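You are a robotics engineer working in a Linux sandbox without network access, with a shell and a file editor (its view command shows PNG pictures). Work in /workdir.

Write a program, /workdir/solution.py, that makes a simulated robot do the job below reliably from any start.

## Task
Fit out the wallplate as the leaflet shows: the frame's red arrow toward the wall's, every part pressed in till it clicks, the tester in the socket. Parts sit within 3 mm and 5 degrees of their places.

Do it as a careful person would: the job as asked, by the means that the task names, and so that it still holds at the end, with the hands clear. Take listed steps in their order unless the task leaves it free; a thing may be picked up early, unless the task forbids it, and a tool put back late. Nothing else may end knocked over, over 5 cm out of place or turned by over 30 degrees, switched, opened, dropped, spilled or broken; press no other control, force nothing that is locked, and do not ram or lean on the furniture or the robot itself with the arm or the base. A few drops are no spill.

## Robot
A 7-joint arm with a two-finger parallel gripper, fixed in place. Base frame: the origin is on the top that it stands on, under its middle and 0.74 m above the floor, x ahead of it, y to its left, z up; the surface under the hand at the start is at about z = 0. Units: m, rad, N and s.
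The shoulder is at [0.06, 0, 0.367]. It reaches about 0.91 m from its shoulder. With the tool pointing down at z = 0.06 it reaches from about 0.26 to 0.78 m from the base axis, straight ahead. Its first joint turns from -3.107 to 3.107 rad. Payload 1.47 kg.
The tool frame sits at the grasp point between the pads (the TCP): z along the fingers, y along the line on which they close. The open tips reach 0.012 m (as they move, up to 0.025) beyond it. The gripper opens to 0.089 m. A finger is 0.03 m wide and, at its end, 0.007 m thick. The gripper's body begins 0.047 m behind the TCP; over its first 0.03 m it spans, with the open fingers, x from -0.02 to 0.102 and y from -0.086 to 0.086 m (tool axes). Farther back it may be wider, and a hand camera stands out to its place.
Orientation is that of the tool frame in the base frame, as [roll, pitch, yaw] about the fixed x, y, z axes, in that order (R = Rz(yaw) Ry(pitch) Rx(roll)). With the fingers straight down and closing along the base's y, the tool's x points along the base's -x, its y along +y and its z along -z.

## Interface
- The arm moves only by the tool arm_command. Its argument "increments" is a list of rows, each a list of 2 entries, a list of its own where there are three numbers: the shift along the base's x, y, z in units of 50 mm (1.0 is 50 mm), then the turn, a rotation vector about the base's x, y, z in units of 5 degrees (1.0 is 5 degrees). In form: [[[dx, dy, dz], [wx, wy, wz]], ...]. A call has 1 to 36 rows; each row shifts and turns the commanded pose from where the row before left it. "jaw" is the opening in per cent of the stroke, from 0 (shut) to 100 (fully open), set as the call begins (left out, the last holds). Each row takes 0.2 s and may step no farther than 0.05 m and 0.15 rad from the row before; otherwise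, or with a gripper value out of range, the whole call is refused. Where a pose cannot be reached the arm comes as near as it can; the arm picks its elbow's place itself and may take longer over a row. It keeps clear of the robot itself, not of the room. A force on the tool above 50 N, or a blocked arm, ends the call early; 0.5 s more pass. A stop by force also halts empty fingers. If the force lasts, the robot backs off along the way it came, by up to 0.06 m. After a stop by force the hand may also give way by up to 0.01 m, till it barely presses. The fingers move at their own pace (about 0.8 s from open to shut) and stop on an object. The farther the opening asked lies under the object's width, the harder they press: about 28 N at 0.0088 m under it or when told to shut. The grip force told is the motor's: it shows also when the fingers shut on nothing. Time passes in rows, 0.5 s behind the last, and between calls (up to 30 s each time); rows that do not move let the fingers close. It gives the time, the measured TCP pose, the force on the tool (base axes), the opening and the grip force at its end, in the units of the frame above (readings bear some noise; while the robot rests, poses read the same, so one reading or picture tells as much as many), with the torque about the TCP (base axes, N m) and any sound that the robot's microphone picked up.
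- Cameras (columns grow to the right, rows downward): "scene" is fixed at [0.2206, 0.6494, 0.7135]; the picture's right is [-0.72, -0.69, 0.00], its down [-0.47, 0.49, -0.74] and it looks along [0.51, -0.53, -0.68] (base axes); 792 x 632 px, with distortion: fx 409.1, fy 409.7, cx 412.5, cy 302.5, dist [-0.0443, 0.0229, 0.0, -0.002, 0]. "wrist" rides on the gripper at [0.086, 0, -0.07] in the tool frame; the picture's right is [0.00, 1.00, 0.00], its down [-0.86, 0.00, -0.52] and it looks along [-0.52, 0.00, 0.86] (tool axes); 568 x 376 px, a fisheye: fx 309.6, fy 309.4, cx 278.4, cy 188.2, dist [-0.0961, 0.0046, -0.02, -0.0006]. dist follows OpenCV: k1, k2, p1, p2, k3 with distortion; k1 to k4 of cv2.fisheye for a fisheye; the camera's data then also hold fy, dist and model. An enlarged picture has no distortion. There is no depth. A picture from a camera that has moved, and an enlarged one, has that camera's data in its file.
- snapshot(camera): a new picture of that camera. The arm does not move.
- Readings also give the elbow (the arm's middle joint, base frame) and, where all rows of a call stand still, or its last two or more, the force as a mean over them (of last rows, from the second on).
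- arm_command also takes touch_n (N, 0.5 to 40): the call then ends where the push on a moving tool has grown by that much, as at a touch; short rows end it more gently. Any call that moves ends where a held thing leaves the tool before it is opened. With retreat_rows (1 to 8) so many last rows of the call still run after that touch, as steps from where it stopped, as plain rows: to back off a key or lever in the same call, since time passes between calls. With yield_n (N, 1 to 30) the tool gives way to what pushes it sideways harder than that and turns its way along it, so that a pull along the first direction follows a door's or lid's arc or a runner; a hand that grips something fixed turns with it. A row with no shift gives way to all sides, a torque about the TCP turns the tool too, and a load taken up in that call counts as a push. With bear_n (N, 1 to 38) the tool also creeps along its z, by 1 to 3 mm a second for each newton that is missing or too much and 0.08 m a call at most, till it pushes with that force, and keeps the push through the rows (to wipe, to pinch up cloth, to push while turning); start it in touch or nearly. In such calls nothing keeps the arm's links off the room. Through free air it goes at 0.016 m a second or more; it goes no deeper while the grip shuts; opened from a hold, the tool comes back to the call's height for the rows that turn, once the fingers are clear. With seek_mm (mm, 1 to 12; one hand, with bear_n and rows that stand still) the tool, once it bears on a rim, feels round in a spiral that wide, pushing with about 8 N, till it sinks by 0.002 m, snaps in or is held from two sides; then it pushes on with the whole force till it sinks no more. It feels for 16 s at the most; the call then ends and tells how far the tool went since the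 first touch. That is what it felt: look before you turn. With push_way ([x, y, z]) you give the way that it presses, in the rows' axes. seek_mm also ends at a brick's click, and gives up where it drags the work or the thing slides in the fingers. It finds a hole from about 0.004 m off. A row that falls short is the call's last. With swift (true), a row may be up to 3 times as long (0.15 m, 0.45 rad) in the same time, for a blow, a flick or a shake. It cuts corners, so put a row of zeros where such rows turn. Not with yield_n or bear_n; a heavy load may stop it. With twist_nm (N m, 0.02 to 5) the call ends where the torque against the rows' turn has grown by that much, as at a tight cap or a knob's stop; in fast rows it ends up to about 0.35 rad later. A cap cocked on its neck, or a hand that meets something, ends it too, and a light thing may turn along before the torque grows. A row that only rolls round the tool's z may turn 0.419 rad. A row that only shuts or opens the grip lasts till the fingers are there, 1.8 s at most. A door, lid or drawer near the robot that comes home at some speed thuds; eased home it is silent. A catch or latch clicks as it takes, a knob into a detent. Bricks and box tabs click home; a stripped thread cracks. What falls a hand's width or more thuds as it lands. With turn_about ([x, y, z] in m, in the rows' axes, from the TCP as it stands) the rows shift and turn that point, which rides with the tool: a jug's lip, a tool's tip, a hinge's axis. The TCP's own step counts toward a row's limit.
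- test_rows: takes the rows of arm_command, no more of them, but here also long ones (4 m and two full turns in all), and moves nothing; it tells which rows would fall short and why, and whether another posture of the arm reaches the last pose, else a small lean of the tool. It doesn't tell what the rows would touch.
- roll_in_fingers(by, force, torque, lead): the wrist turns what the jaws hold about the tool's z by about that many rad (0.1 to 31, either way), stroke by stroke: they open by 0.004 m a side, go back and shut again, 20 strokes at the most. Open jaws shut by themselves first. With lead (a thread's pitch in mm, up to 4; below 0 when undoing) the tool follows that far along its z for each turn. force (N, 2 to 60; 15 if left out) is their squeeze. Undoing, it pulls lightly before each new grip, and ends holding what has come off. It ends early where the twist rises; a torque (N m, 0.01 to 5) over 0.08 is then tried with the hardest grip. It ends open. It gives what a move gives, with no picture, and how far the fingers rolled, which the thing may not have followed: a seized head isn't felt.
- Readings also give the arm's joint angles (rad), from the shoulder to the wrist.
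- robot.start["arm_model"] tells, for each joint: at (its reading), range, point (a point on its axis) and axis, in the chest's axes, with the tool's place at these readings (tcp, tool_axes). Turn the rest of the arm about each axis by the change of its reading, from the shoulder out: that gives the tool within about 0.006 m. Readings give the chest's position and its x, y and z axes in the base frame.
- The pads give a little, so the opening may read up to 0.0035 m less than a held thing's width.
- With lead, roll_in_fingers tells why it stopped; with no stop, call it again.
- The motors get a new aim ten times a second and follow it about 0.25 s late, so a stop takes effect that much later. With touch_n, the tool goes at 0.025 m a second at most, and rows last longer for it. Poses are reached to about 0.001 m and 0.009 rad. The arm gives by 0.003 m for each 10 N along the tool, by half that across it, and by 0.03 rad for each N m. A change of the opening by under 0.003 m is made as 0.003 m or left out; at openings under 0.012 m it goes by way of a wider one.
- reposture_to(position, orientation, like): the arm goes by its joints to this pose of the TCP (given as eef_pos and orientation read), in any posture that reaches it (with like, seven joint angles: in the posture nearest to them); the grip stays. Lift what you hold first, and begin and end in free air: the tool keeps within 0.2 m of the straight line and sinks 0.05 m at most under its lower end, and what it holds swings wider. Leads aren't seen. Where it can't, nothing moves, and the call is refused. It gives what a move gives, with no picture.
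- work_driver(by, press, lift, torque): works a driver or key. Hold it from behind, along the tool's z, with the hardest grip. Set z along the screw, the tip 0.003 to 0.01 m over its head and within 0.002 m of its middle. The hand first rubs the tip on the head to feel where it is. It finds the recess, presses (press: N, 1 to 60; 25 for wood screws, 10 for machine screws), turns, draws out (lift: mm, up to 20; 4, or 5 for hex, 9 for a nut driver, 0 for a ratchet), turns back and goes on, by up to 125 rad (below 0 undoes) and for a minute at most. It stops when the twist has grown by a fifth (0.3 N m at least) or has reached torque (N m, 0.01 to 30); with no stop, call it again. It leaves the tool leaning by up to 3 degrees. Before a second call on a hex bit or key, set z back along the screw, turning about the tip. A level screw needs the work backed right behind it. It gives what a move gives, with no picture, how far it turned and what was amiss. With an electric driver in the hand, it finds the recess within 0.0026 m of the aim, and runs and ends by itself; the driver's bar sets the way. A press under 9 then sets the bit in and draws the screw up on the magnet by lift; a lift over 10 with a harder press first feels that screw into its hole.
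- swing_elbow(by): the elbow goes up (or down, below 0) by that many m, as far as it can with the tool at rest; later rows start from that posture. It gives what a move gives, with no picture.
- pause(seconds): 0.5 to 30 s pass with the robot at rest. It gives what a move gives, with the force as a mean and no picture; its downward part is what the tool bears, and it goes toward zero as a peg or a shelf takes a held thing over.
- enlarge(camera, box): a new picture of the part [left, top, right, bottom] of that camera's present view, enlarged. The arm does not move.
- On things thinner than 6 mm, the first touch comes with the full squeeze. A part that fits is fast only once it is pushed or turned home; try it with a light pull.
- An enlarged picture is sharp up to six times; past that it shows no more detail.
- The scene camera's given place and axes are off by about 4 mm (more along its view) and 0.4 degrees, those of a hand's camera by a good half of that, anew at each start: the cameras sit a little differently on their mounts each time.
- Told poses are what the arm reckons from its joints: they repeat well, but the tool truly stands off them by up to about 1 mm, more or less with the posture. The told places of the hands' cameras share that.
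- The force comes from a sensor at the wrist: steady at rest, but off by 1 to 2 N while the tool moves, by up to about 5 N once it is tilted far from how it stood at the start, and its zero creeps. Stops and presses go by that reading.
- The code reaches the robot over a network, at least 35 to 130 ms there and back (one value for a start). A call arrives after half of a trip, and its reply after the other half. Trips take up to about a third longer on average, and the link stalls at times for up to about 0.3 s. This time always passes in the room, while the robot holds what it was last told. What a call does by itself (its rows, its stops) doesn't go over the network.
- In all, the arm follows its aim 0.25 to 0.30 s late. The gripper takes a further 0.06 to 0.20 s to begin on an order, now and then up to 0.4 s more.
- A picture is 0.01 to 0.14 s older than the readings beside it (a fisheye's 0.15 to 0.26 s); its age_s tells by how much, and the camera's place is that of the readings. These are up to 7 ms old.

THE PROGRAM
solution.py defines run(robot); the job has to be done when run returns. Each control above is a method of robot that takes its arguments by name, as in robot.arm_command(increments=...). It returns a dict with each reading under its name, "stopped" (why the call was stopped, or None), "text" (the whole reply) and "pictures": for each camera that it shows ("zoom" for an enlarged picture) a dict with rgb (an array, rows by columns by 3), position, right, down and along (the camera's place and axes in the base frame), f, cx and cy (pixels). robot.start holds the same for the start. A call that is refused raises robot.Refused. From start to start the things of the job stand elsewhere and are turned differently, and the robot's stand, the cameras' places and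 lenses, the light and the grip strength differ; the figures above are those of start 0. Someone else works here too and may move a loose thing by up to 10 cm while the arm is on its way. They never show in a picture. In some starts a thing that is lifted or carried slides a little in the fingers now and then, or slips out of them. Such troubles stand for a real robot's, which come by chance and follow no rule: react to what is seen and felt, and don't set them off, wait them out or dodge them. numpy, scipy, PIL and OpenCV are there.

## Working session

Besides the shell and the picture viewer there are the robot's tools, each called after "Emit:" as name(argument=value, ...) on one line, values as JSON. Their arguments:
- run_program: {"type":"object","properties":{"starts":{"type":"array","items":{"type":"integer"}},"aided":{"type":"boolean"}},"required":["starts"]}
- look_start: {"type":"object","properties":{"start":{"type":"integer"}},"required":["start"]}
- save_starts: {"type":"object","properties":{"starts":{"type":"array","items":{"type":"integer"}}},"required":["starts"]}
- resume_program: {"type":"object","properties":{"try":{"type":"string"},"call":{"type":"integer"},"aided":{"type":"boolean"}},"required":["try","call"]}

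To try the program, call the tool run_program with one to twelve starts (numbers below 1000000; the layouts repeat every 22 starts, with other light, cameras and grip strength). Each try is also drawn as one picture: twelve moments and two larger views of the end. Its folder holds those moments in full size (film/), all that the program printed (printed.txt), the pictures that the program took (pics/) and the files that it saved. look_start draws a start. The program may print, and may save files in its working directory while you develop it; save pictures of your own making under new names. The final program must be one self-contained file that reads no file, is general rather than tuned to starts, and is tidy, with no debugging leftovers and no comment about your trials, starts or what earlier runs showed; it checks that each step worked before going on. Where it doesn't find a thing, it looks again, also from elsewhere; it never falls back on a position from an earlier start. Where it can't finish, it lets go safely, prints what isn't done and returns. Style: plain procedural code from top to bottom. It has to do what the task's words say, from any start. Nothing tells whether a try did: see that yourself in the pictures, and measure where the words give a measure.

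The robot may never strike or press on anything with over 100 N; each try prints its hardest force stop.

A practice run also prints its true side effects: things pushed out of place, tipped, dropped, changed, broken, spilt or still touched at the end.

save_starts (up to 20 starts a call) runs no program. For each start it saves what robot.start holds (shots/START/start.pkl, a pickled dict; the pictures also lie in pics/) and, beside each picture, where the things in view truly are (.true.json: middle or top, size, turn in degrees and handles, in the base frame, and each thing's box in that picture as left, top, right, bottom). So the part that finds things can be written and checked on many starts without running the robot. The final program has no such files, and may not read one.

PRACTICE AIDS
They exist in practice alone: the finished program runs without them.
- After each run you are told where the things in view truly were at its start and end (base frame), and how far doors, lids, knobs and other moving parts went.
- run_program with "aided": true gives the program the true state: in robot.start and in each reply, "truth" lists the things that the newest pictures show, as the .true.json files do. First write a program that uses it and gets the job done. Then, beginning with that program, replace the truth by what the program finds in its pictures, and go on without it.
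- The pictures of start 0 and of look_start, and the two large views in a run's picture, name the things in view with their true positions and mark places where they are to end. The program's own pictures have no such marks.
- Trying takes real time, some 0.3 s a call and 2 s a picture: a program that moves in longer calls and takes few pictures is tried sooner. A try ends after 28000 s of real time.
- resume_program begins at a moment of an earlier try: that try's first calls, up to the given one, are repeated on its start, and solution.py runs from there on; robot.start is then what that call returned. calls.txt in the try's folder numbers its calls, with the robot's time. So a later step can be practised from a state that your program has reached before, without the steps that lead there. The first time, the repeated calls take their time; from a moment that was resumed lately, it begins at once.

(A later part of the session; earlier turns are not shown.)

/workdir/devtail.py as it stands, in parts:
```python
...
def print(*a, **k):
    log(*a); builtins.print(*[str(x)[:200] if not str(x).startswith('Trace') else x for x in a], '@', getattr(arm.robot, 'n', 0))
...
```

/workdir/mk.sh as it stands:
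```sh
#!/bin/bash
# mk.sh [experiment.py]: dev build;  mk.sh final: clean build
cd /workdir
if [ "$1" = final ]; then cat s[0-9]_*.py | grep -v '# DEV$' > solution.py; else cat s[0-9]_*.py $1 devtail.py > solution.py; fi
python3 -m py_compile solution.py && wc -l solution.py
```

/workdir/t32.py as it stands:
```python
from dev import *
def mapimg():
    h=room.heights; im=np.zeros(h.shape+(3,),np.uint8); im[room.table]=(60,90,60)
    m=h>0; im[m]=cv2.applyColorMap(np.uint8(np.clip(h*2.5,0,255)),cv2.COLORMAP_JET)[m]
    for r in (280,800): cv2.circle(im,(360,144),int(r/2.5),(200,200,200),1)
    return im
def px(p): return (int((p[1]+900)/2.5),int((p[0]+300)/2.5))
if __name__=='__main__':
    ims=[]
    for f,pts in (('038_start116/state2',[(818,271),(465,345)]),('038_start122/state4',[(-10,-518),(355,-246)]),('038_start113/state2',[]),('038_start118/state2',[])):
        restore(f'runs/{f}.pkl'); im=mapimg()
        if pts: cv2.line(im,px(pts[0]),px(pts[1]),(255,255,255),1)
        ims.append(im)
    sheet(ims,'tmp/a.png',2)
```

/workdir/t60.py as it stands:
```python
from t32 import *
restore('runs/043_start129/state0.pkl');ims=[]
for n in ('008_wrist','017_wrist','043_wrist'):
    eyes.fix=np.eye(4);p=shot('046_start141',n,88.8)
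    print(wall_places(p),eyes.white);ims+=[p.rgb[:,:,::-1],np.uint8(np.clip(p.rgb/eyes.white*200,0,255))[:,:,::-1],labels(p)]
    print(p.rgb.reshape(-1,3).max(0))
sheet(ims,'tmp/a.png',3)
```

View /workdir/tmp/a.png

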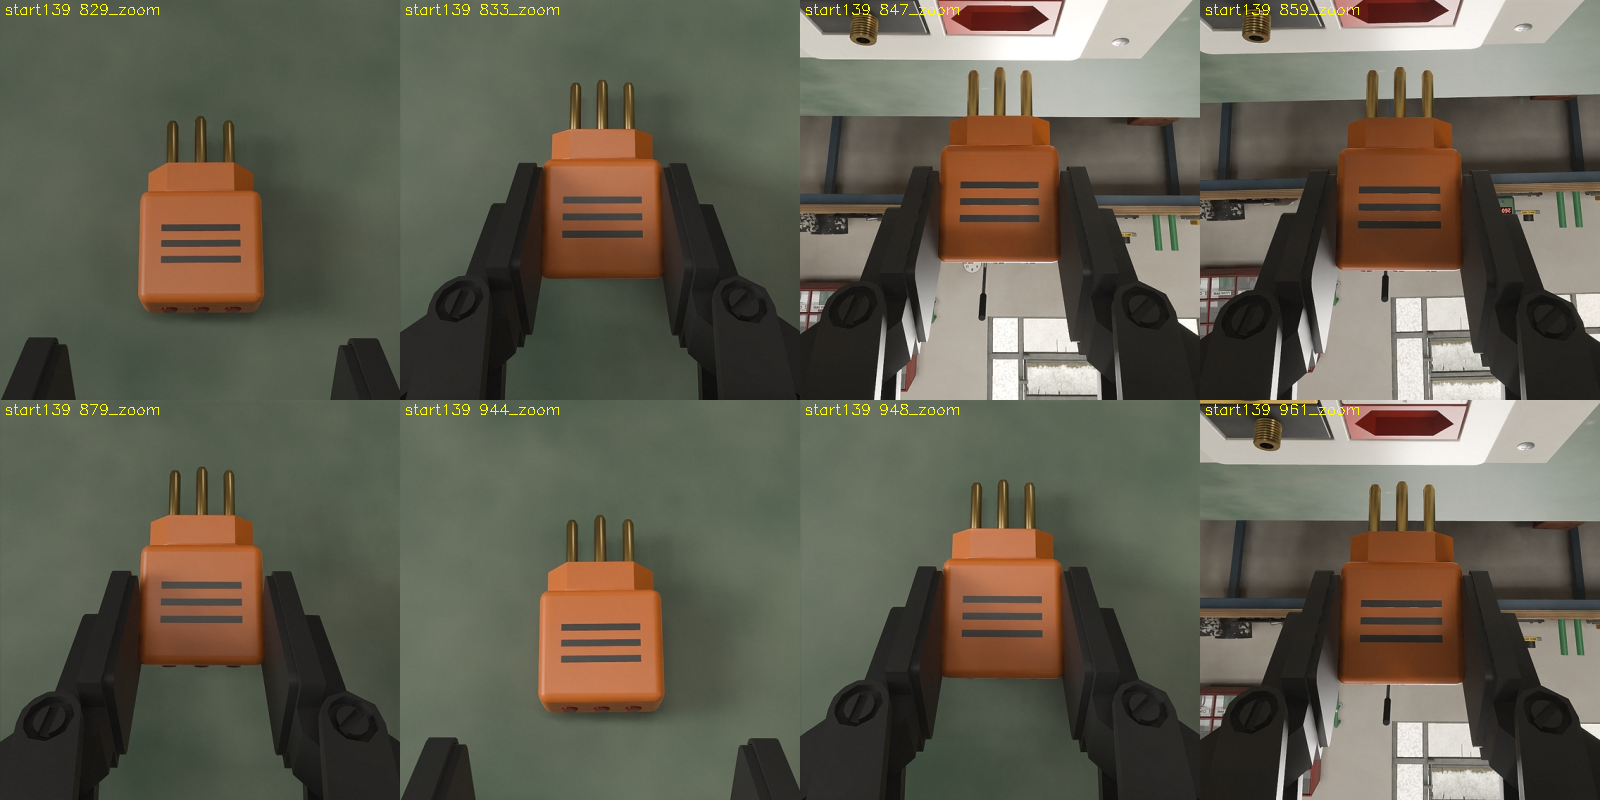

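```bash
cd /workdir && python t60.py && ./mk.sh final && mkdir -p bak47 && cp s[0-9]_*.py solution.py bak47/; awk 'length>120{print FILENAME": "FNR": "length}' solution.py; diff bak46/solution.py solution.py; python -c "import solution"
```

```text
[array([500. , 127.5,   0. ]), array([ 742.5, -282.5,    0. ])] [270.90909091 221.13821138 189.09093683]
[255 225 197]
[array([532.5, 127.5,   0. ]), array([ 610. , -427.5,    0. ])] [252.72727273 204.87803637 172.72725886]
[255 230 206]
[array([467.5, 117.5,   0. ]), array([ 692.5, -220. ,    0. ])] [261.81818182 213.00815489 180.00001387]
[255 227 200]
1841 solution.py
288,293c288,292
<     """Takes the light's colour and strength from the green top."""
<     rgb = blurred(pic, 2).reshape(-1, 3) + 1
<     green = np.log(rgb) @ [-0.5, 1, -0.5]
<     top = (green > 0.06) & (green < 0.2) & (rgb[:, 1] > np.maximum(rgb[:, 0], 50))
<     if top.mean() > 0.03:
<         eyes.white = np.median(rgb[top], axis=0) / TOP_COLOUR
---
>     """Takes the light's colour and strength from the top, which is the greenest large area under any light."""
>     logs = np.log(blurred(pic, 2).reshape(-1, 3) + 1)
>     logs = logs[(abs(logs[:, 0] - logs[:, 2] - 0.1) < 0.6) & (logs[:, 1] > np.percentile(logs[:, 1], 25))]
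>     green = logs @ [-0.5, 1, -0.5]
>     eyes.white = np.exp(np.median(logs[abs(green - np.percentile(green, 88)) < 0.04], axis=0)) / TOP_COLOUR
```

Emit:
run_program(starts=[141,150,151,152,153,154,155,156,157,158,159,160])

```text
start 141: the program ran to its end; ended at 1416 s after 960 calls; force stops 0; side effects: none; picture: runs/048_start141/film.png
truly, at the start (base frame, m): grey support frame middle [0.359, 0.228, 0.006], turned -18.0 degrees; white switch module middle [0.547, 0.426, 0.011], turned 83.0 degrees; white switch module middle [0.571, 0.031, 0.011], turned 147.0 degrees; blue dimmer module middle [0.274, 0.106, 0.012], turned 89.0 degrees; yellow bell push module middle [0.621, 0.244, 0.011], turned 129.0 degrees; black aerial module middle [0.698, 0.207, 0.012], turned -168.0 degrees; red socket module middle [0.668, 0.082, 0.011], turned 11.0 degrees; white cover plate middle [0.374, -0.157, 0.006], turned -48.0 degrees; white dimmer knob middle [0.565, -0.048, 0.008], turned 51.0 degrees; orange socket tester middle [0.399, -0.009, 0.011], turned -122.0 degrees
truly, at the end (base frame, m): white switch module middle [0.477, 0.095, 0.048], turned 45.0 degrees; white switch module middle [0.53, 0.114, 0.048], turned 45.0 degrees; blue dimmer module middle [0.495, 0.078, 0.054], turned 45.0 degrees; yellow bell push module middle [0.513, 0.131, 0.049], turned 45.0 degrees; black aerial module middle [0.495, 0.148, 0.053], turned 45.0 degrees; red socket module middle [0.46, 0.113, 0.048], turned -135.0 degrees; white cover plate middle [0.495, 0.113, 0.058], turned 45.0 degrees; white dimmer knob middle [0.495, 0.078, 0.073], turned -177.0 degrees; orange socket tester middle [0.46, 0.113, 0.069], turned -135.0 degrees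; leaflet middle [0.703, -0.095, 0.133], turned -135.0 degrees; pressure gauge middle [0.202, -0.187, 0.023], turned -135.0 degrees; blue adaptor middle [0.255, -0.255, 0.021], turned -135.0 degrees
Trouble with the tester part: the tester part would not go into its seat.
The wallplate is fitted out.

start 150: the program ran to its end; ended at 1539 s after 1057 calls; force stops 0; side effects: none; picture: runs/048_start150/film.png
truly, at the start (base frame, m): grey support frame middle [0.476, 0.387, 0.006], turned 89.0 degrees; white switch module middle [0.36, 0.22, 0.011], turned 47.0 degrees; white switch module middle [0.285, -0.192, 0.011], turned 162.0 degrees; blue dimmer module middle [0.23, 0.153, 0.012], turned -38.0 degrees; yellow bell push module middle [0.596, 0.266, 0.011], turned -132.0 degrees; black aerial module middle [0.613, 0.138, 0.012], turned 11.0 degrees; red socket module middle [0.271, 0.284, 0.011], turned 24.0 degrees; white cover plate middle [0.331, -0.047, 0.006], turned -31.0 degrees; white dimmer knob middle [0.278, 0.072, 0.008], turned 25.0 degrees; orange socket tester middle [0.164, 0.05, 0.011], turned -40.0 degrees
truly, at the end (base frame, m): white switch module middle [0.407, 0.096, 0.048], turned 45.0 degrees; white switch module middle [0.459, 0.114, 0.048], turned 45.0 degrees; blue dimmer module middle [0.424, 0.078, 0.054], turned 45.0 degrees; yellow bell push module middle [0.442, 0.131, 0.049], turned -135.0 degrees; black aerial module middle [0.425, 0.148, 0.053], turned 45.0 degrees; red socket module middle [0.389, 0.113, 0.048], turned -135.0 degrees; white cover plate middle [0.424, 0.113, 0.058], turned 45.0 degrees; white dimmer knob middle [0.424, 0.078, 0.073], turned -11.0 degrees; orange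 socket tester middle [0.389, 0.113, 0.069], turned -135.0 degrees; leaflet middle [0.673, -0.02, 0.133], turned -133.0 degrees
Trouble with the red part: the red part slipped out of the fingers.
Trouble with the red part: the red part slipped out of the fingers.
The wallplate is fitted out.

start 151: the program ran to its end; ended at 1580 s after 1083 calls; force stops 0; side effects: none; picture: runs/048_start151/film.png
truly, at the start (base frame, m): grey support frame middle [0.74, 0.343, 0.006], turned 48.0 degrees; white switch module middle [0.64, 0.403, 0.011], turned 94.0 degrees; white switch module middle [0.341, -0.074, 0.011], turned 42.0 degrees; blue dimmer module middle [0.327, 0.221, 0.012], turned 40.0 degrees; yellow bell push module middle [0.781, 0.238, 0.011], turned -55.0 degrees; black aerial module middle [0.486, 0.482, 0.012], turned 74.0 degrees; red socket module middle [0.481, 0.364, 0.011], turned -94.0 degrees; white cover plate middle [0.509, -0.033, 0.006], turned 39.0 degrees; white dimmer knob middle [0.385, 0.281, 0.008], turned -20.0 degrees; orange socket tester middle [0.373, 0.05, 0.011], turned 171.0 degrees; pressure gauge middle [0.272, -0.117, 0.023], turned -135.0 degrees; white test cap middle [0.198, -0.064, 0.013], turned -135.0 degrees; blue adaptor middle [0.325, -0.184, 0.021], turned -135.0 degrees
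truly, at the end (base frame, m): grey support frame middle [0.566, 0.184, 0.049], turned -135.0 degrees; white switch module middle [0.601, 0.185, 0.048], turned 45.0 degrees; white switch module middle [0.548, 0.166, 0.048], turned 45.0 degrees; blue dimmer module middle [0.565, 0.149, 0.054], turned 45.0 degrees; yellow bell push module middle [0.583, 0.202, 0.049], turned 45.0 degrees; black aerial module middle [0.566, 0.219, 0.053], turned 45.0 degrees; red socket module middle [0.531, 0.184, 0.048], turned -135.0 degrees; white cover plate middle [0.566, 0.184, 0.058], turned 46.0 degrees; white dimmer knob middle [0.565, 0.149, 0.073], turned -13.0 degrees; orange socket tester middle [0.531, 0.184, 0.069], turned -135.0 degrees; leaflet middle [0.788, -0.011, 0.133], turned -135.0 degrees; pressure gauge middle [0.272, -0.117, 0.023], turned -135.0 degrees
Trouble with the frame part: the fingers did not close on the frame part as they should.
Trouble with the black part: the black part slipped out of the fingers.
Trouble with the yellow part: the yellow part slipped out of the fingers.
Trouble with the red part: the red part slipped out of the fingers.
The wallplate is fitted out.

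start 152: the program ran to its end; ended at 1187 s after 826 calls; force stops 0; side effects: none; picture: runs/048_start152/film.png
truly, at the start (base frame, m): grey support frame middle [0.661, -0.304, 0.006], turned 164.0 degrees; white switch module middle [0.789, -0.274, 0.011], turned -117.0 degrees; white switch module middle [0.324, -0.271, 0.011], turned 107.0 degrees; blue dimmer module middle [0.271, -0.19, 0.012], turned -152.0 degrees; yellow bell push module middle [0.662, -0.141, 0.011], turned -26.0 degrees; black aerial module middle [0.774, -0.133, 0.012], turned -84.0 degrees; red socket module middle [0.488, -0.334, 0.011], turned 12.0 degrees; white cover plate middle [0.195, -0.337, 0.006], turned -61.0 degrees; white dimmer knob middle [0.509, -0.092, 0.008], turned 123.0 degrees; orange socket tester middle [0.359, -0.129, 0.011], turned 158.0 degrees
truly, at the end (base frame, m): grey support frame middle [0.48, -0.22, 0.049], turned 180.0 degrees; white switch module middle [0.455, -0.22, 0.048], turned 0.0 degrees; white switch module middle [0.505, -0.245, 0.048], turned 180.0 degrees; blue dimmer module middle [0.455, -0.244, 0.054], turned 0.0 degrees; yellow bell push module middle [0.505, -0.22, 0.049], turned 0.0 degrees; black aerial module middle [0.505, -0.196, 0.053], turned 0.0 degrees; red socket module middle [0.455, -0.196, 0.048], turned -180.0 degrees; white cover plate middle [0.48, -0.22, 0.058], turned 0.0 degrees; white dimmer knob middle [0.455, -0.244, 0.073], turned 125.0 degrees; orange socket tester middle [0.455, -0.196, 0.069], turned -180.0 degrees; leaflet middle [0.548, -0.513, 0.133], turned 177.0 degrees; pressure gauge middle [0.06, -0.225, 0.023], turned 180.0 degrees; blue adaptor middle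 [0.05, -0.31, 0.021], turned 180.0 degrees
The wallplate is fitted out.

start 153: the program ran to its end; ended at 1141 s after 785 calls; force stops 0; side effects: none; picture: runs/048_start153/film.png
truly, at the start (base frame, m): grey support frame middle [0.238, -0.689, 0.006], turned -77.0 degrees; white switch module middle [0.353, -0.608, 0.011], turned 105.0 degrees; white switch module middle [0.296, -0.223, 0.011], turned 104.0 degrees; blue dimmer module middle [0.2, -0.324, 0.012], turned 65.0 degrees; yellow bell push module middle [0.502, -0.584, 0.011], turned -18.0 degrees; black aerial module middle [0.404, -0.524, 0.012], turned 27.0 degrees; red socket module middle [0.26, -0.42, 0.011], turned -180.0 degrees; white cover plate middle [-0.018, -0.409, 0.006], turned 141.0 degrees; white dimmer knob middle [0.057, -0.19, 0.008], turned 147.0 degrees; orange socket tester middle [0.125, -0.287, 0.011], turned 12.0 degrees
truly, at the end (base frame, m): white switch module middle [0.166, -0.477, 0.048], turned -45.0 degrees; white switch module middle [0.184, -0.53, 0.048], turned -45.0 degrees; blue dimmer module middle [0.149, -0.494, 0.054], turned -45.0 degrees; yellow bell push module middle [0.202, -0.513, 0.049], turned -45.0 degrees; black aerial module middle [0.219, -0.495, 0.053], turned -45.0 degrees; red socket module middle [0.184, -0.46, 0.048], turned 135.0 degrees; white cover plate middle [0.184, -0.495, 0.058], turned 135.0 degrees; white dimmer knob middle [0.149, -0.494, 0.073], turned 140.0 degrees; orange socket tester middle [0.184, -0.46, 0.069], turned 135.0 degrees; leaflet middle [-0.035, -0.693, 0.133], turned 134.0 degrees; pressure gauge middle [-0.117, -0.202, 0.023], turned 135.0 degrees
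The wallplate is fitted out.

start 154: the program ran to its end; ended at 1362 s after 891 calls; force stops 0; side effects: none; picture: runs/048_start154/film.png
truly, at the start (base frame, m): grey support frame middle [0.365, 0.366, 0.006], turned 55.0 degrees; white switch module middle [0.636, 0.323, 0.011], turned 151.0 degrees; white switch module middle [0.276, 0.04, 0.011], turned -78.0 degrees; blue dimmer module middle [0.567, 0.091, 0.012], turned -8.0 degrees; yellow bell push module middle [0.678, 0.219, 0.011], turned 82.0 degrees; black aerial module middle [0.539, 0.566, 0.012], turned -22.0 degrees; red socket module middle [0.328, 0.244, 0.011], turned 116.0 degrees; white cover plate middle [0.384, -0.144, 0.006], turned -81.0 degrees; white dimmer knob middle [0.376, 0.048, 0.008], turned 77.0 degrees; orange socket tester middle [0.277, 0.179, 0.011], turned -176.0 degrees; leaflet middle [0.709, -0.02, 0.133], turned -137.0 degrees; pressure gauge middle [0.202, -0.117, 0.023], turned -135.0 degrees
truly, at the end (base frame, m): white switch module middle [0.53, 0.184, 0.048], turned 45.0 degrees; white switch module middle [0.477, 0.166, 0.048], turned 45.0 degrees; blue dimmer module middle [0.494, 0.149, 0.054], turned 45.0 degrees; yellow bell push module middle [0.513, 0.202, 0.049], turned 45.0 degrees; black aerial module middle [0.495, 0.219, 0.053], turned 45.0 degrees; red socket module middle [0.46, 0.184, 0.048], turned -135.0 degrees; white cover plate middle [0.495, 0.184, 0.058], turned -135.0 degrees; white dimmer knob middle [0.494, 0.149, 0.073], turned 82.0 degrees; orange socket tester middle [0.46, 0.184, 0.069], turned -135.0 degrees; leaflet middle [0.709, -0.02, 0.133], turned -137.0 degrees; pressure gauge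 middle [0.202, -0.117, 0.023], turned -135.0 degrees
Trouble with the blue part: the fingers did not close on the blue part as they should.
The wallplate is fitted out.

start 155: the program ran to its end; ended at 1212 s after 789 calls; force stops 0; side effects: none; picture: runs/048_start155/film.png
truly, at the start (base frame, m): grey support frame middle [0.723, 0.287, 0.006], turned -140.0 degrees; white switch module middle [0.497, 0.341, 0.011], turned 164.0 degrees; white switch module middle [0.385, 0.199, 0.011], turned -57.0 degrees; blue dimmer module middle [0.281, 0.219, 0.012], turned 117.0 degrees; yellow bell push module middle [0.655, 0.388, 0.011], turned 62.0 degrees; black aerial module middle [0.423, 0.26, 0.012], turned -6.0 degrees; red socket module middle [0.52, 0.514, 0.011], turned 96.0 degrees; white cover plate middle [0.463, -0.02, 0.006], turned -7.0 degrees; white dimmer knob middle [0.288, -0.026, 0.008], turned 3.0 degrees; orange socket tester middle [0.664, 0.119, 0.011], turned 116.0 degrees; leaflet middle [0.73, -0.064, 0.133], turned -138.0 degrees; pressure gauge middle [0.272, -0.117, 0.023], turned -135.0 degrees; blue adaptor middle [0.325, -0.184, 0.021], turned -135.0 degrees; long brown pipe middle [0.272, -0.237, 0.043], turned -135.0 degrees; white test cap middle [0.198, -0.064, 0.013], turned -135.0 degrees; short brown pipe middle [0.219, -0.184, 0.026], turned -135.0 degrees
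truly, at the end (base frame, m): grey support frame middle [0.566, 0.184, 0.049], turned -135.0 degrees; white switch module middle [0.601, 0.185, 0.048], turned 45.0 degrees; white switch module middle [0.548, 0.166, 0.048], turned 45.0 degrees; blue dimmer module middle [0.565, 0.149, 0.054], turned 44.0 degrees; yellow bell push module middle [0.583, 0.202, 0.049], turned 45.0 degrees; black aerial module middle [0.566, 0.219, 0.053], turned 44.0 degrees; red socket module middle [0.531, 0.184, 0.048], turned -135.0 degrees; white cover plate middle [0.566, 0.184, 0.058], turned 44.0 degrees; white dimmer knob middle [0.565, 0.149, 0.073], turned -41.0 degrees; orange socket tester middle [0.531, 0.184, 0.069], turned -135.0 degrees; leaflet middle [0.73, -0.064, 0.133], turned -138.0 degrees; pressure gauge middle [0.272, -0.117, 0.023], turned -135.0 degrees; blue adaptor middle [0.325, -0.184, 0.021], turned -135.0 degrees
The wallplate is fitted out.

start 156: the program ran to its end; ended at 1195 s after 818 calls; force stops 0; side effects: none; picture: runs/048_start156/film.png
truly, at the start (base frame, m): grey support frame middle [0.62, 0.236, 0.006], turned -12.0 degrees; white switch module middle [0.288, 0.211, 0.011], turned 81.0 degrees; white switch module middle [0.248, 0.255, 0.011], turned 49.0 degrees; blue dimmer module middle [0.368, -0.045, 0.012], turned 27.0 degrees; yellow bell push module middle [0.518, 0.387, 0.011], turned 101.0 degrees; black aerial module middle [0.529, 0.035, 0.012], turned -105.0 degrees; red socket module middle [0.333, 0.348, 0.011], turned -138.0 degrees; white cover plate middle [0.303, -0.149, 0.006], turned 48.0 degrees; white dimmer knob middle [0.206, 0.109, 0.008], turned 27.0 degrees; orange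 socket tester middle [0.258, -0.016, 0.011], turned -173.0 degrees
truly, at the end (base frame, m): grey support frame middle [0.424, 0.113, 0.049], turned -135.0 degrees; white switch module middle [0.407, 0.096, 0.048], turned 44.0 degrees; white switch module middle [0.459, 0.114, 0.048], turned -135.0 degrees; blue dimmer module middle [0.424, 0.078, 0.054], turned 45.0 degrees; yellow bell push module middle [0.442, 0.131, 0.049], turned 45.0 degrees; black aerial module middle [0.425, 0.148, 0.053], turned -135.0 degrees; red socket module middle [0.389, 0.113, 0.048], turned -135.0 degrees; white cover plate middle [0.424, 0.113, 0.058], turned 45.0 degrees; white dimmer knob middle [0.424, 0.078, 0.073], turned 24.0 degrees; orange socket tester middle [0.389, 0.113, 0.069], turned -135.0 degrees; leaflet middle [0.644, -0.079, 0.133], turned -132.0 degrees; pressure gauge middle [0.131, -0.187, 0.023], turned -135.0 degrees
The wallplate is fitted out.

start 157: the program ran to its end; ended at 1394 s after 951 calls; force stops 0; side effects: none; picture: runs/048_start157/film.png
truly, at the start (base frame, m): grey support frame middle [0.651, -0.277, 0.006], turned 15.0 degrees; white switch module middle [0.589, -0.401, 0.011], turned 61.0 degrees; white switch module middle [0.406, -0.41, 0.011], turned -102.0 degrees; blue dimmer module middle [0.336, -0.185, 0.012], turned 109.0 degrees; yellow bell push module middle [0.659, -0.149, 0.011], turned -28.0 degrees; black aerial module middle [0.565, -0.114, 0.012], turned -156.0 degrees; red socket module middle [0.77, -0.388, 0.011], turned -108.0 degrees; white cover plate middle [0.21, -0.369, 0.006], turned -82.0 degrees; white dimmer knob middle [0.2, -0.125, 0.008], turned -107.0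 degrees; orange socket tester middle [0.478, -0.289, 0.015], turned -108.0 degrees; leaflet middle [0.48, -0.564, 0.133], turned -180.0 degrees; pressure gauge middle [0.06, -0.275, 0.023], turned -180.0 degrees
truly, at the end (base frame, m): white switch module middle [0.505, -0.294, 0.048], turned 0.0 degrees; white switch module middle [0.455, -0.27, 0.048], turned 0.0 degrees; blue dimmer module middle [0.455, -0.295, 0.054], turned 0.0 degrees; yellow bell push module middle [0.505, -0.27, 0.049], turned 1.0 degrees; black aerial module middle [0.505, -0.245, 0.053], turned -180.0 degrees; red socket module middle [0.455, -0.246, 0.048], turned -180.0 degrees; white cover plate middle [0.48, -0.27, 0.058], turned 0.0 degrees; white dimmer knob middle [0.455, -0.295, 0.073], turned -98.0 degrees; orange socket tester middle [0.455, -0.246, 0.069], turned -180.0 degrees; leaflet middle [0.48, -0.564, 0.133], turned -180.0 degrees; pressure gauge middle [0.06, -0.275, 0.023], turned -180.0 degrees
Trouble with the yellow part: the fingers did not close on the yellow part as they should.
Trouble with the white part: the white part slipped out of the fingers.
The wallplate is fitted out.

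start 158: the program ran to its end; ended at 1900 s after 1388 calls; force stops 0; side effects: none; picture: runs/048_start158/film.png
truly, at the start (base frame, m): grey support frame middle [0.69, 0.291, 0.006], turned -127.0 degrees; white switch module middle [0.645, 0.087, 0.011], turned 177.0 degrees; white switch module middle [0.389, -0.072, 0.011], turned 85.0 degrees; blue dimmer module middle [0.456, -0.032, 0.012], turned -84.0 degrees; yellow bell push module middle [0.818, 0.312, 0.011], turned 54.0 degrees; black aerial module middle [0.584, 0.444, 0.012], turned 114.0 degrees; red socket module middle [0.493, 0.362, 0.011], turned -27.0 degrees; white cover plate middle [0.387, 0.314, 0.006], turned -37.0 degrees; white dimmer knob middle [0.416, 0.025, 0.008], turned 22.0 degrees; orange socket tester middle [0.32, 0.137, 0.011], turned 22.0 degrees; blue adaptor middle [0.29, -0.219, 0.021], turned -135.0 degrees; long brown pipe middle [0.237, -0.272, 0.043], turned -135.0 degrees; pressure gauge middle [0.237, -0.152, 0.023], turned -135.0 degrees; short brown pipe middle [0.184, -0.219, 0.026], turned -135.0 degrees; white test cap middle [0.163, -0.099, 0.013], turned -135.0 degrees; orange strainer washer middle [0.134, -0.17, 0.008], turned -135.0 degrees
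truly, at the end (base frame, m): white switch module middle [0.565, 0.149, 0.048], turned -135.0 degrees; white switch module middle [0.513, 0.131, 0.048], turned 46.0 degrees; blue dimmer module middle [0.53, 0.114, 0.054], turned 45.0 degrees; yellow bell push module middle [0.548, 0.166, 0.049], turned 46.0 degrees; black aerial module middle [0.531, 0.184, 0.053], turned 45.0 degrees; red socket module middle [0.495, 0.148, 0.048], turned -135.0 degrees; white cover plate middle [0.53, 0.149, 0.058], turned -135.0 degrees; white dimmer knob middle [0.53, 0.114, 0.073], turned 106.0 degrees; orange socket tester middle [0.495, 0.148, 0.069], turned -135.0 degrees; leaflet middle [0.751, -0.048, 0.133], turned -135.0 degrees; pressure gauge middle [0.237, -0.152, 0.023], turned -135.0 degrees
Trouble with the frame part: the frame part slipped out of the fingers.
Trouble with the black part: the black part slipped out of the fingers.
Trouble with the black part: the black part slipped out of the fingers.
Trouble with the white part: the white part slipped out of the fingers.
Trouble with the white part: the white part slipped out of the fingers.
Trouble with the red part: the red part slipped out of the fingers.
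Trouble with the white part: the white part could not be turned to fit.
The wallplate is fitted out.

start 159: the program ran to its end; ended at 1312 s after 870 calls; force stops 0; side effects: none; picture: runs/048_start159/film.png
truly, at the start (base frame, m): grey support frame middle [0.694, 0.255, 0.006], turned -54.0 degrees; white switch module middle [0.6, 0.37, 0.011], turned 167.0 degrees; white switch module middle [0.419, 0.237, 0.011], turned -13.0 degrees; blue dimmer module middle [0.192, 0.18, 0.012], turned -5.0 degrees; yellow bell push module middle [0.519, 0.255, 0.011], turned 141.0 degrees; black aerial module middle [0.483, 0.432, 0.012], turned -166.0 degrees; red socket module middle [0.557, 0.496, 0.011], turned -83.0 degrees; white cover plate middle [0.387, -0.107, 0.006], turned -41.0 degrees; white dimmer knob middle [0.607, 0.015, 0.008], turned 97.0 degrees; orange socket tester middle [0.314, -0.018, 0.011], turned -16.0 degrees; leaflet middle [0.668, -0.14, 0.133], turned -135.0 degrees; pressure gauge middle [0.202, -0.187, 0.023], turned -135.0 degrees
truly, at the end (base frame, m): white switch module middle [0.477, 0.096, 0.048], turned 46.0 degrees; white switch module middle [0.53, 0.114, 0.048], turned 45.0 degrees; blue dimmer module middle [0.495, 0.078, 0.054], turned 45.0 degrees; yellow bell push module middle [0.513, 0.131, 0.049], turned 45.0 degrees; black aerial module middle [0.495, 0.148, 0.053], turned 45.0 degrees; red socket module middle [0.46, 0.113, 0.048], turned -135.0 degrees; white cover plate middle [0.495, 0.113, 0.058], turned 45.0 degrees; white dimmer knob middle [0.495, 0.078, 0.073], turned 95.0 degrees; orange socket tester middle [0.46, 0.113, 0.069], turned -135.0 degrees; leaflet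 middle [0.668, -0.14, 0.133], turned -135.0 degrees; pressure gauge middle [0.202, -0.187, 0.023], turned -135.0 degrees
Trouble with the white part: the fingers did not close on the white part as they should.
The wallplate is fitted out.

start 160: the program ran to its end; ended at 1087 s after 767 calls; force stops 0; side effects: none; picture: runs/048_start160/film.png
truly, at the start (base frame, m): grey support frame middle [0.684, 0.371, 0.006], turned 144.0 degrees; white switch module middle [0.648, 0.056, 0.011], turned -6.0 degrees; white switch module middle [0.231, -0.011, 0.011], turned 122.0 degrees; blue dimmer module middle [0.383, 0.232, 0.012], turned -75.0 degrees; yellow bell push module middle [0.824, 0.273, 0.011], turned -71.0 degrees; black aerial module middle [0.477, 0.361, 0.012], turned -85.0 degrees; red socket module middle [0.583, 0.312, 0.011], turned 178.0 degrees; white cover plate middle [0.453, -0.037, 0.006], turned -117.0 degrees; white dimmer knob middle [0.323, -0.08, 0.008], turned -53.0 degrees; orange socket tester middle [0.316, 0.065, 0.011], turned 176.0 degrees; leaflet middle [0.734, -0.061, 0.133], turned -136.0 degrees; pressure gauge middle [0.237, -0.152, 0.023], turned -135.0 degrees; blue adaptor middle [0.29, -0.219, 0.021], turned -135.0 degrees; long brown pipe middle [0.237, -0.272, 0.043], turned -135.0 degrees; short brown pipe middle [0.184, -0.219, 0.026], turned -135.0 degrees; white test cap middle [0.163, -0.099, 0.013], turned -135.0 degrees
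truly, at the end (base frame, m): white switch module middle [0.565, 0.149, 0.048], turned 45.0 degrees; white switch module middle [0.513, 0.131, 0.048], turned 45.0 degrees; blue dimmer module middle [0.53, 0.114, 0.054], turned 45.0 degrees; yellow bell push module middle [0.548, 0.166, 0.049], turned 46.0 degrees; black aerial module middle [0.531, 0.184, 0.053], turned 45.0 degrees; red socket module middle [0.495, 0.148, 0.048], turned -135.0 degrees; white cover plate middle [0.53, 0.149, 0.058], turned -135.0 degrees; white dimmer knob middle [0.53, 0.114, 0.073], turned -9.0 degrees; orange socket tester middle [0.495, 0.148, 0.069], turned -135.0 degrees; leaflet middle [0.734, -0.061, 0.133], turned -136.0 degrees; pressure gauge middle [0.237, -0.152, 0.023], turned -135.0 degrees; blue adaptor middle [0.29, -0.219, 0.021], turned -135.0 degrees
The wallplate is fitted out.
```

```bash
cd /workdir && wc -l solution.py && ls bak47 && cmp solution.py bak47/solution.py && echo same && python -c "import ast;ast.parse(open('solution.py').read());print('parses')" && grep -nE "truth|open\(|pickle|imwrite|\.save\(" solution.py | head
```

```text
1841 solution.py
s1_shapes.py
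s2_vision.py
s3_room.py
s4_arm.py
s5_plan.py
s6_job.py
solution.py
same
parses
```

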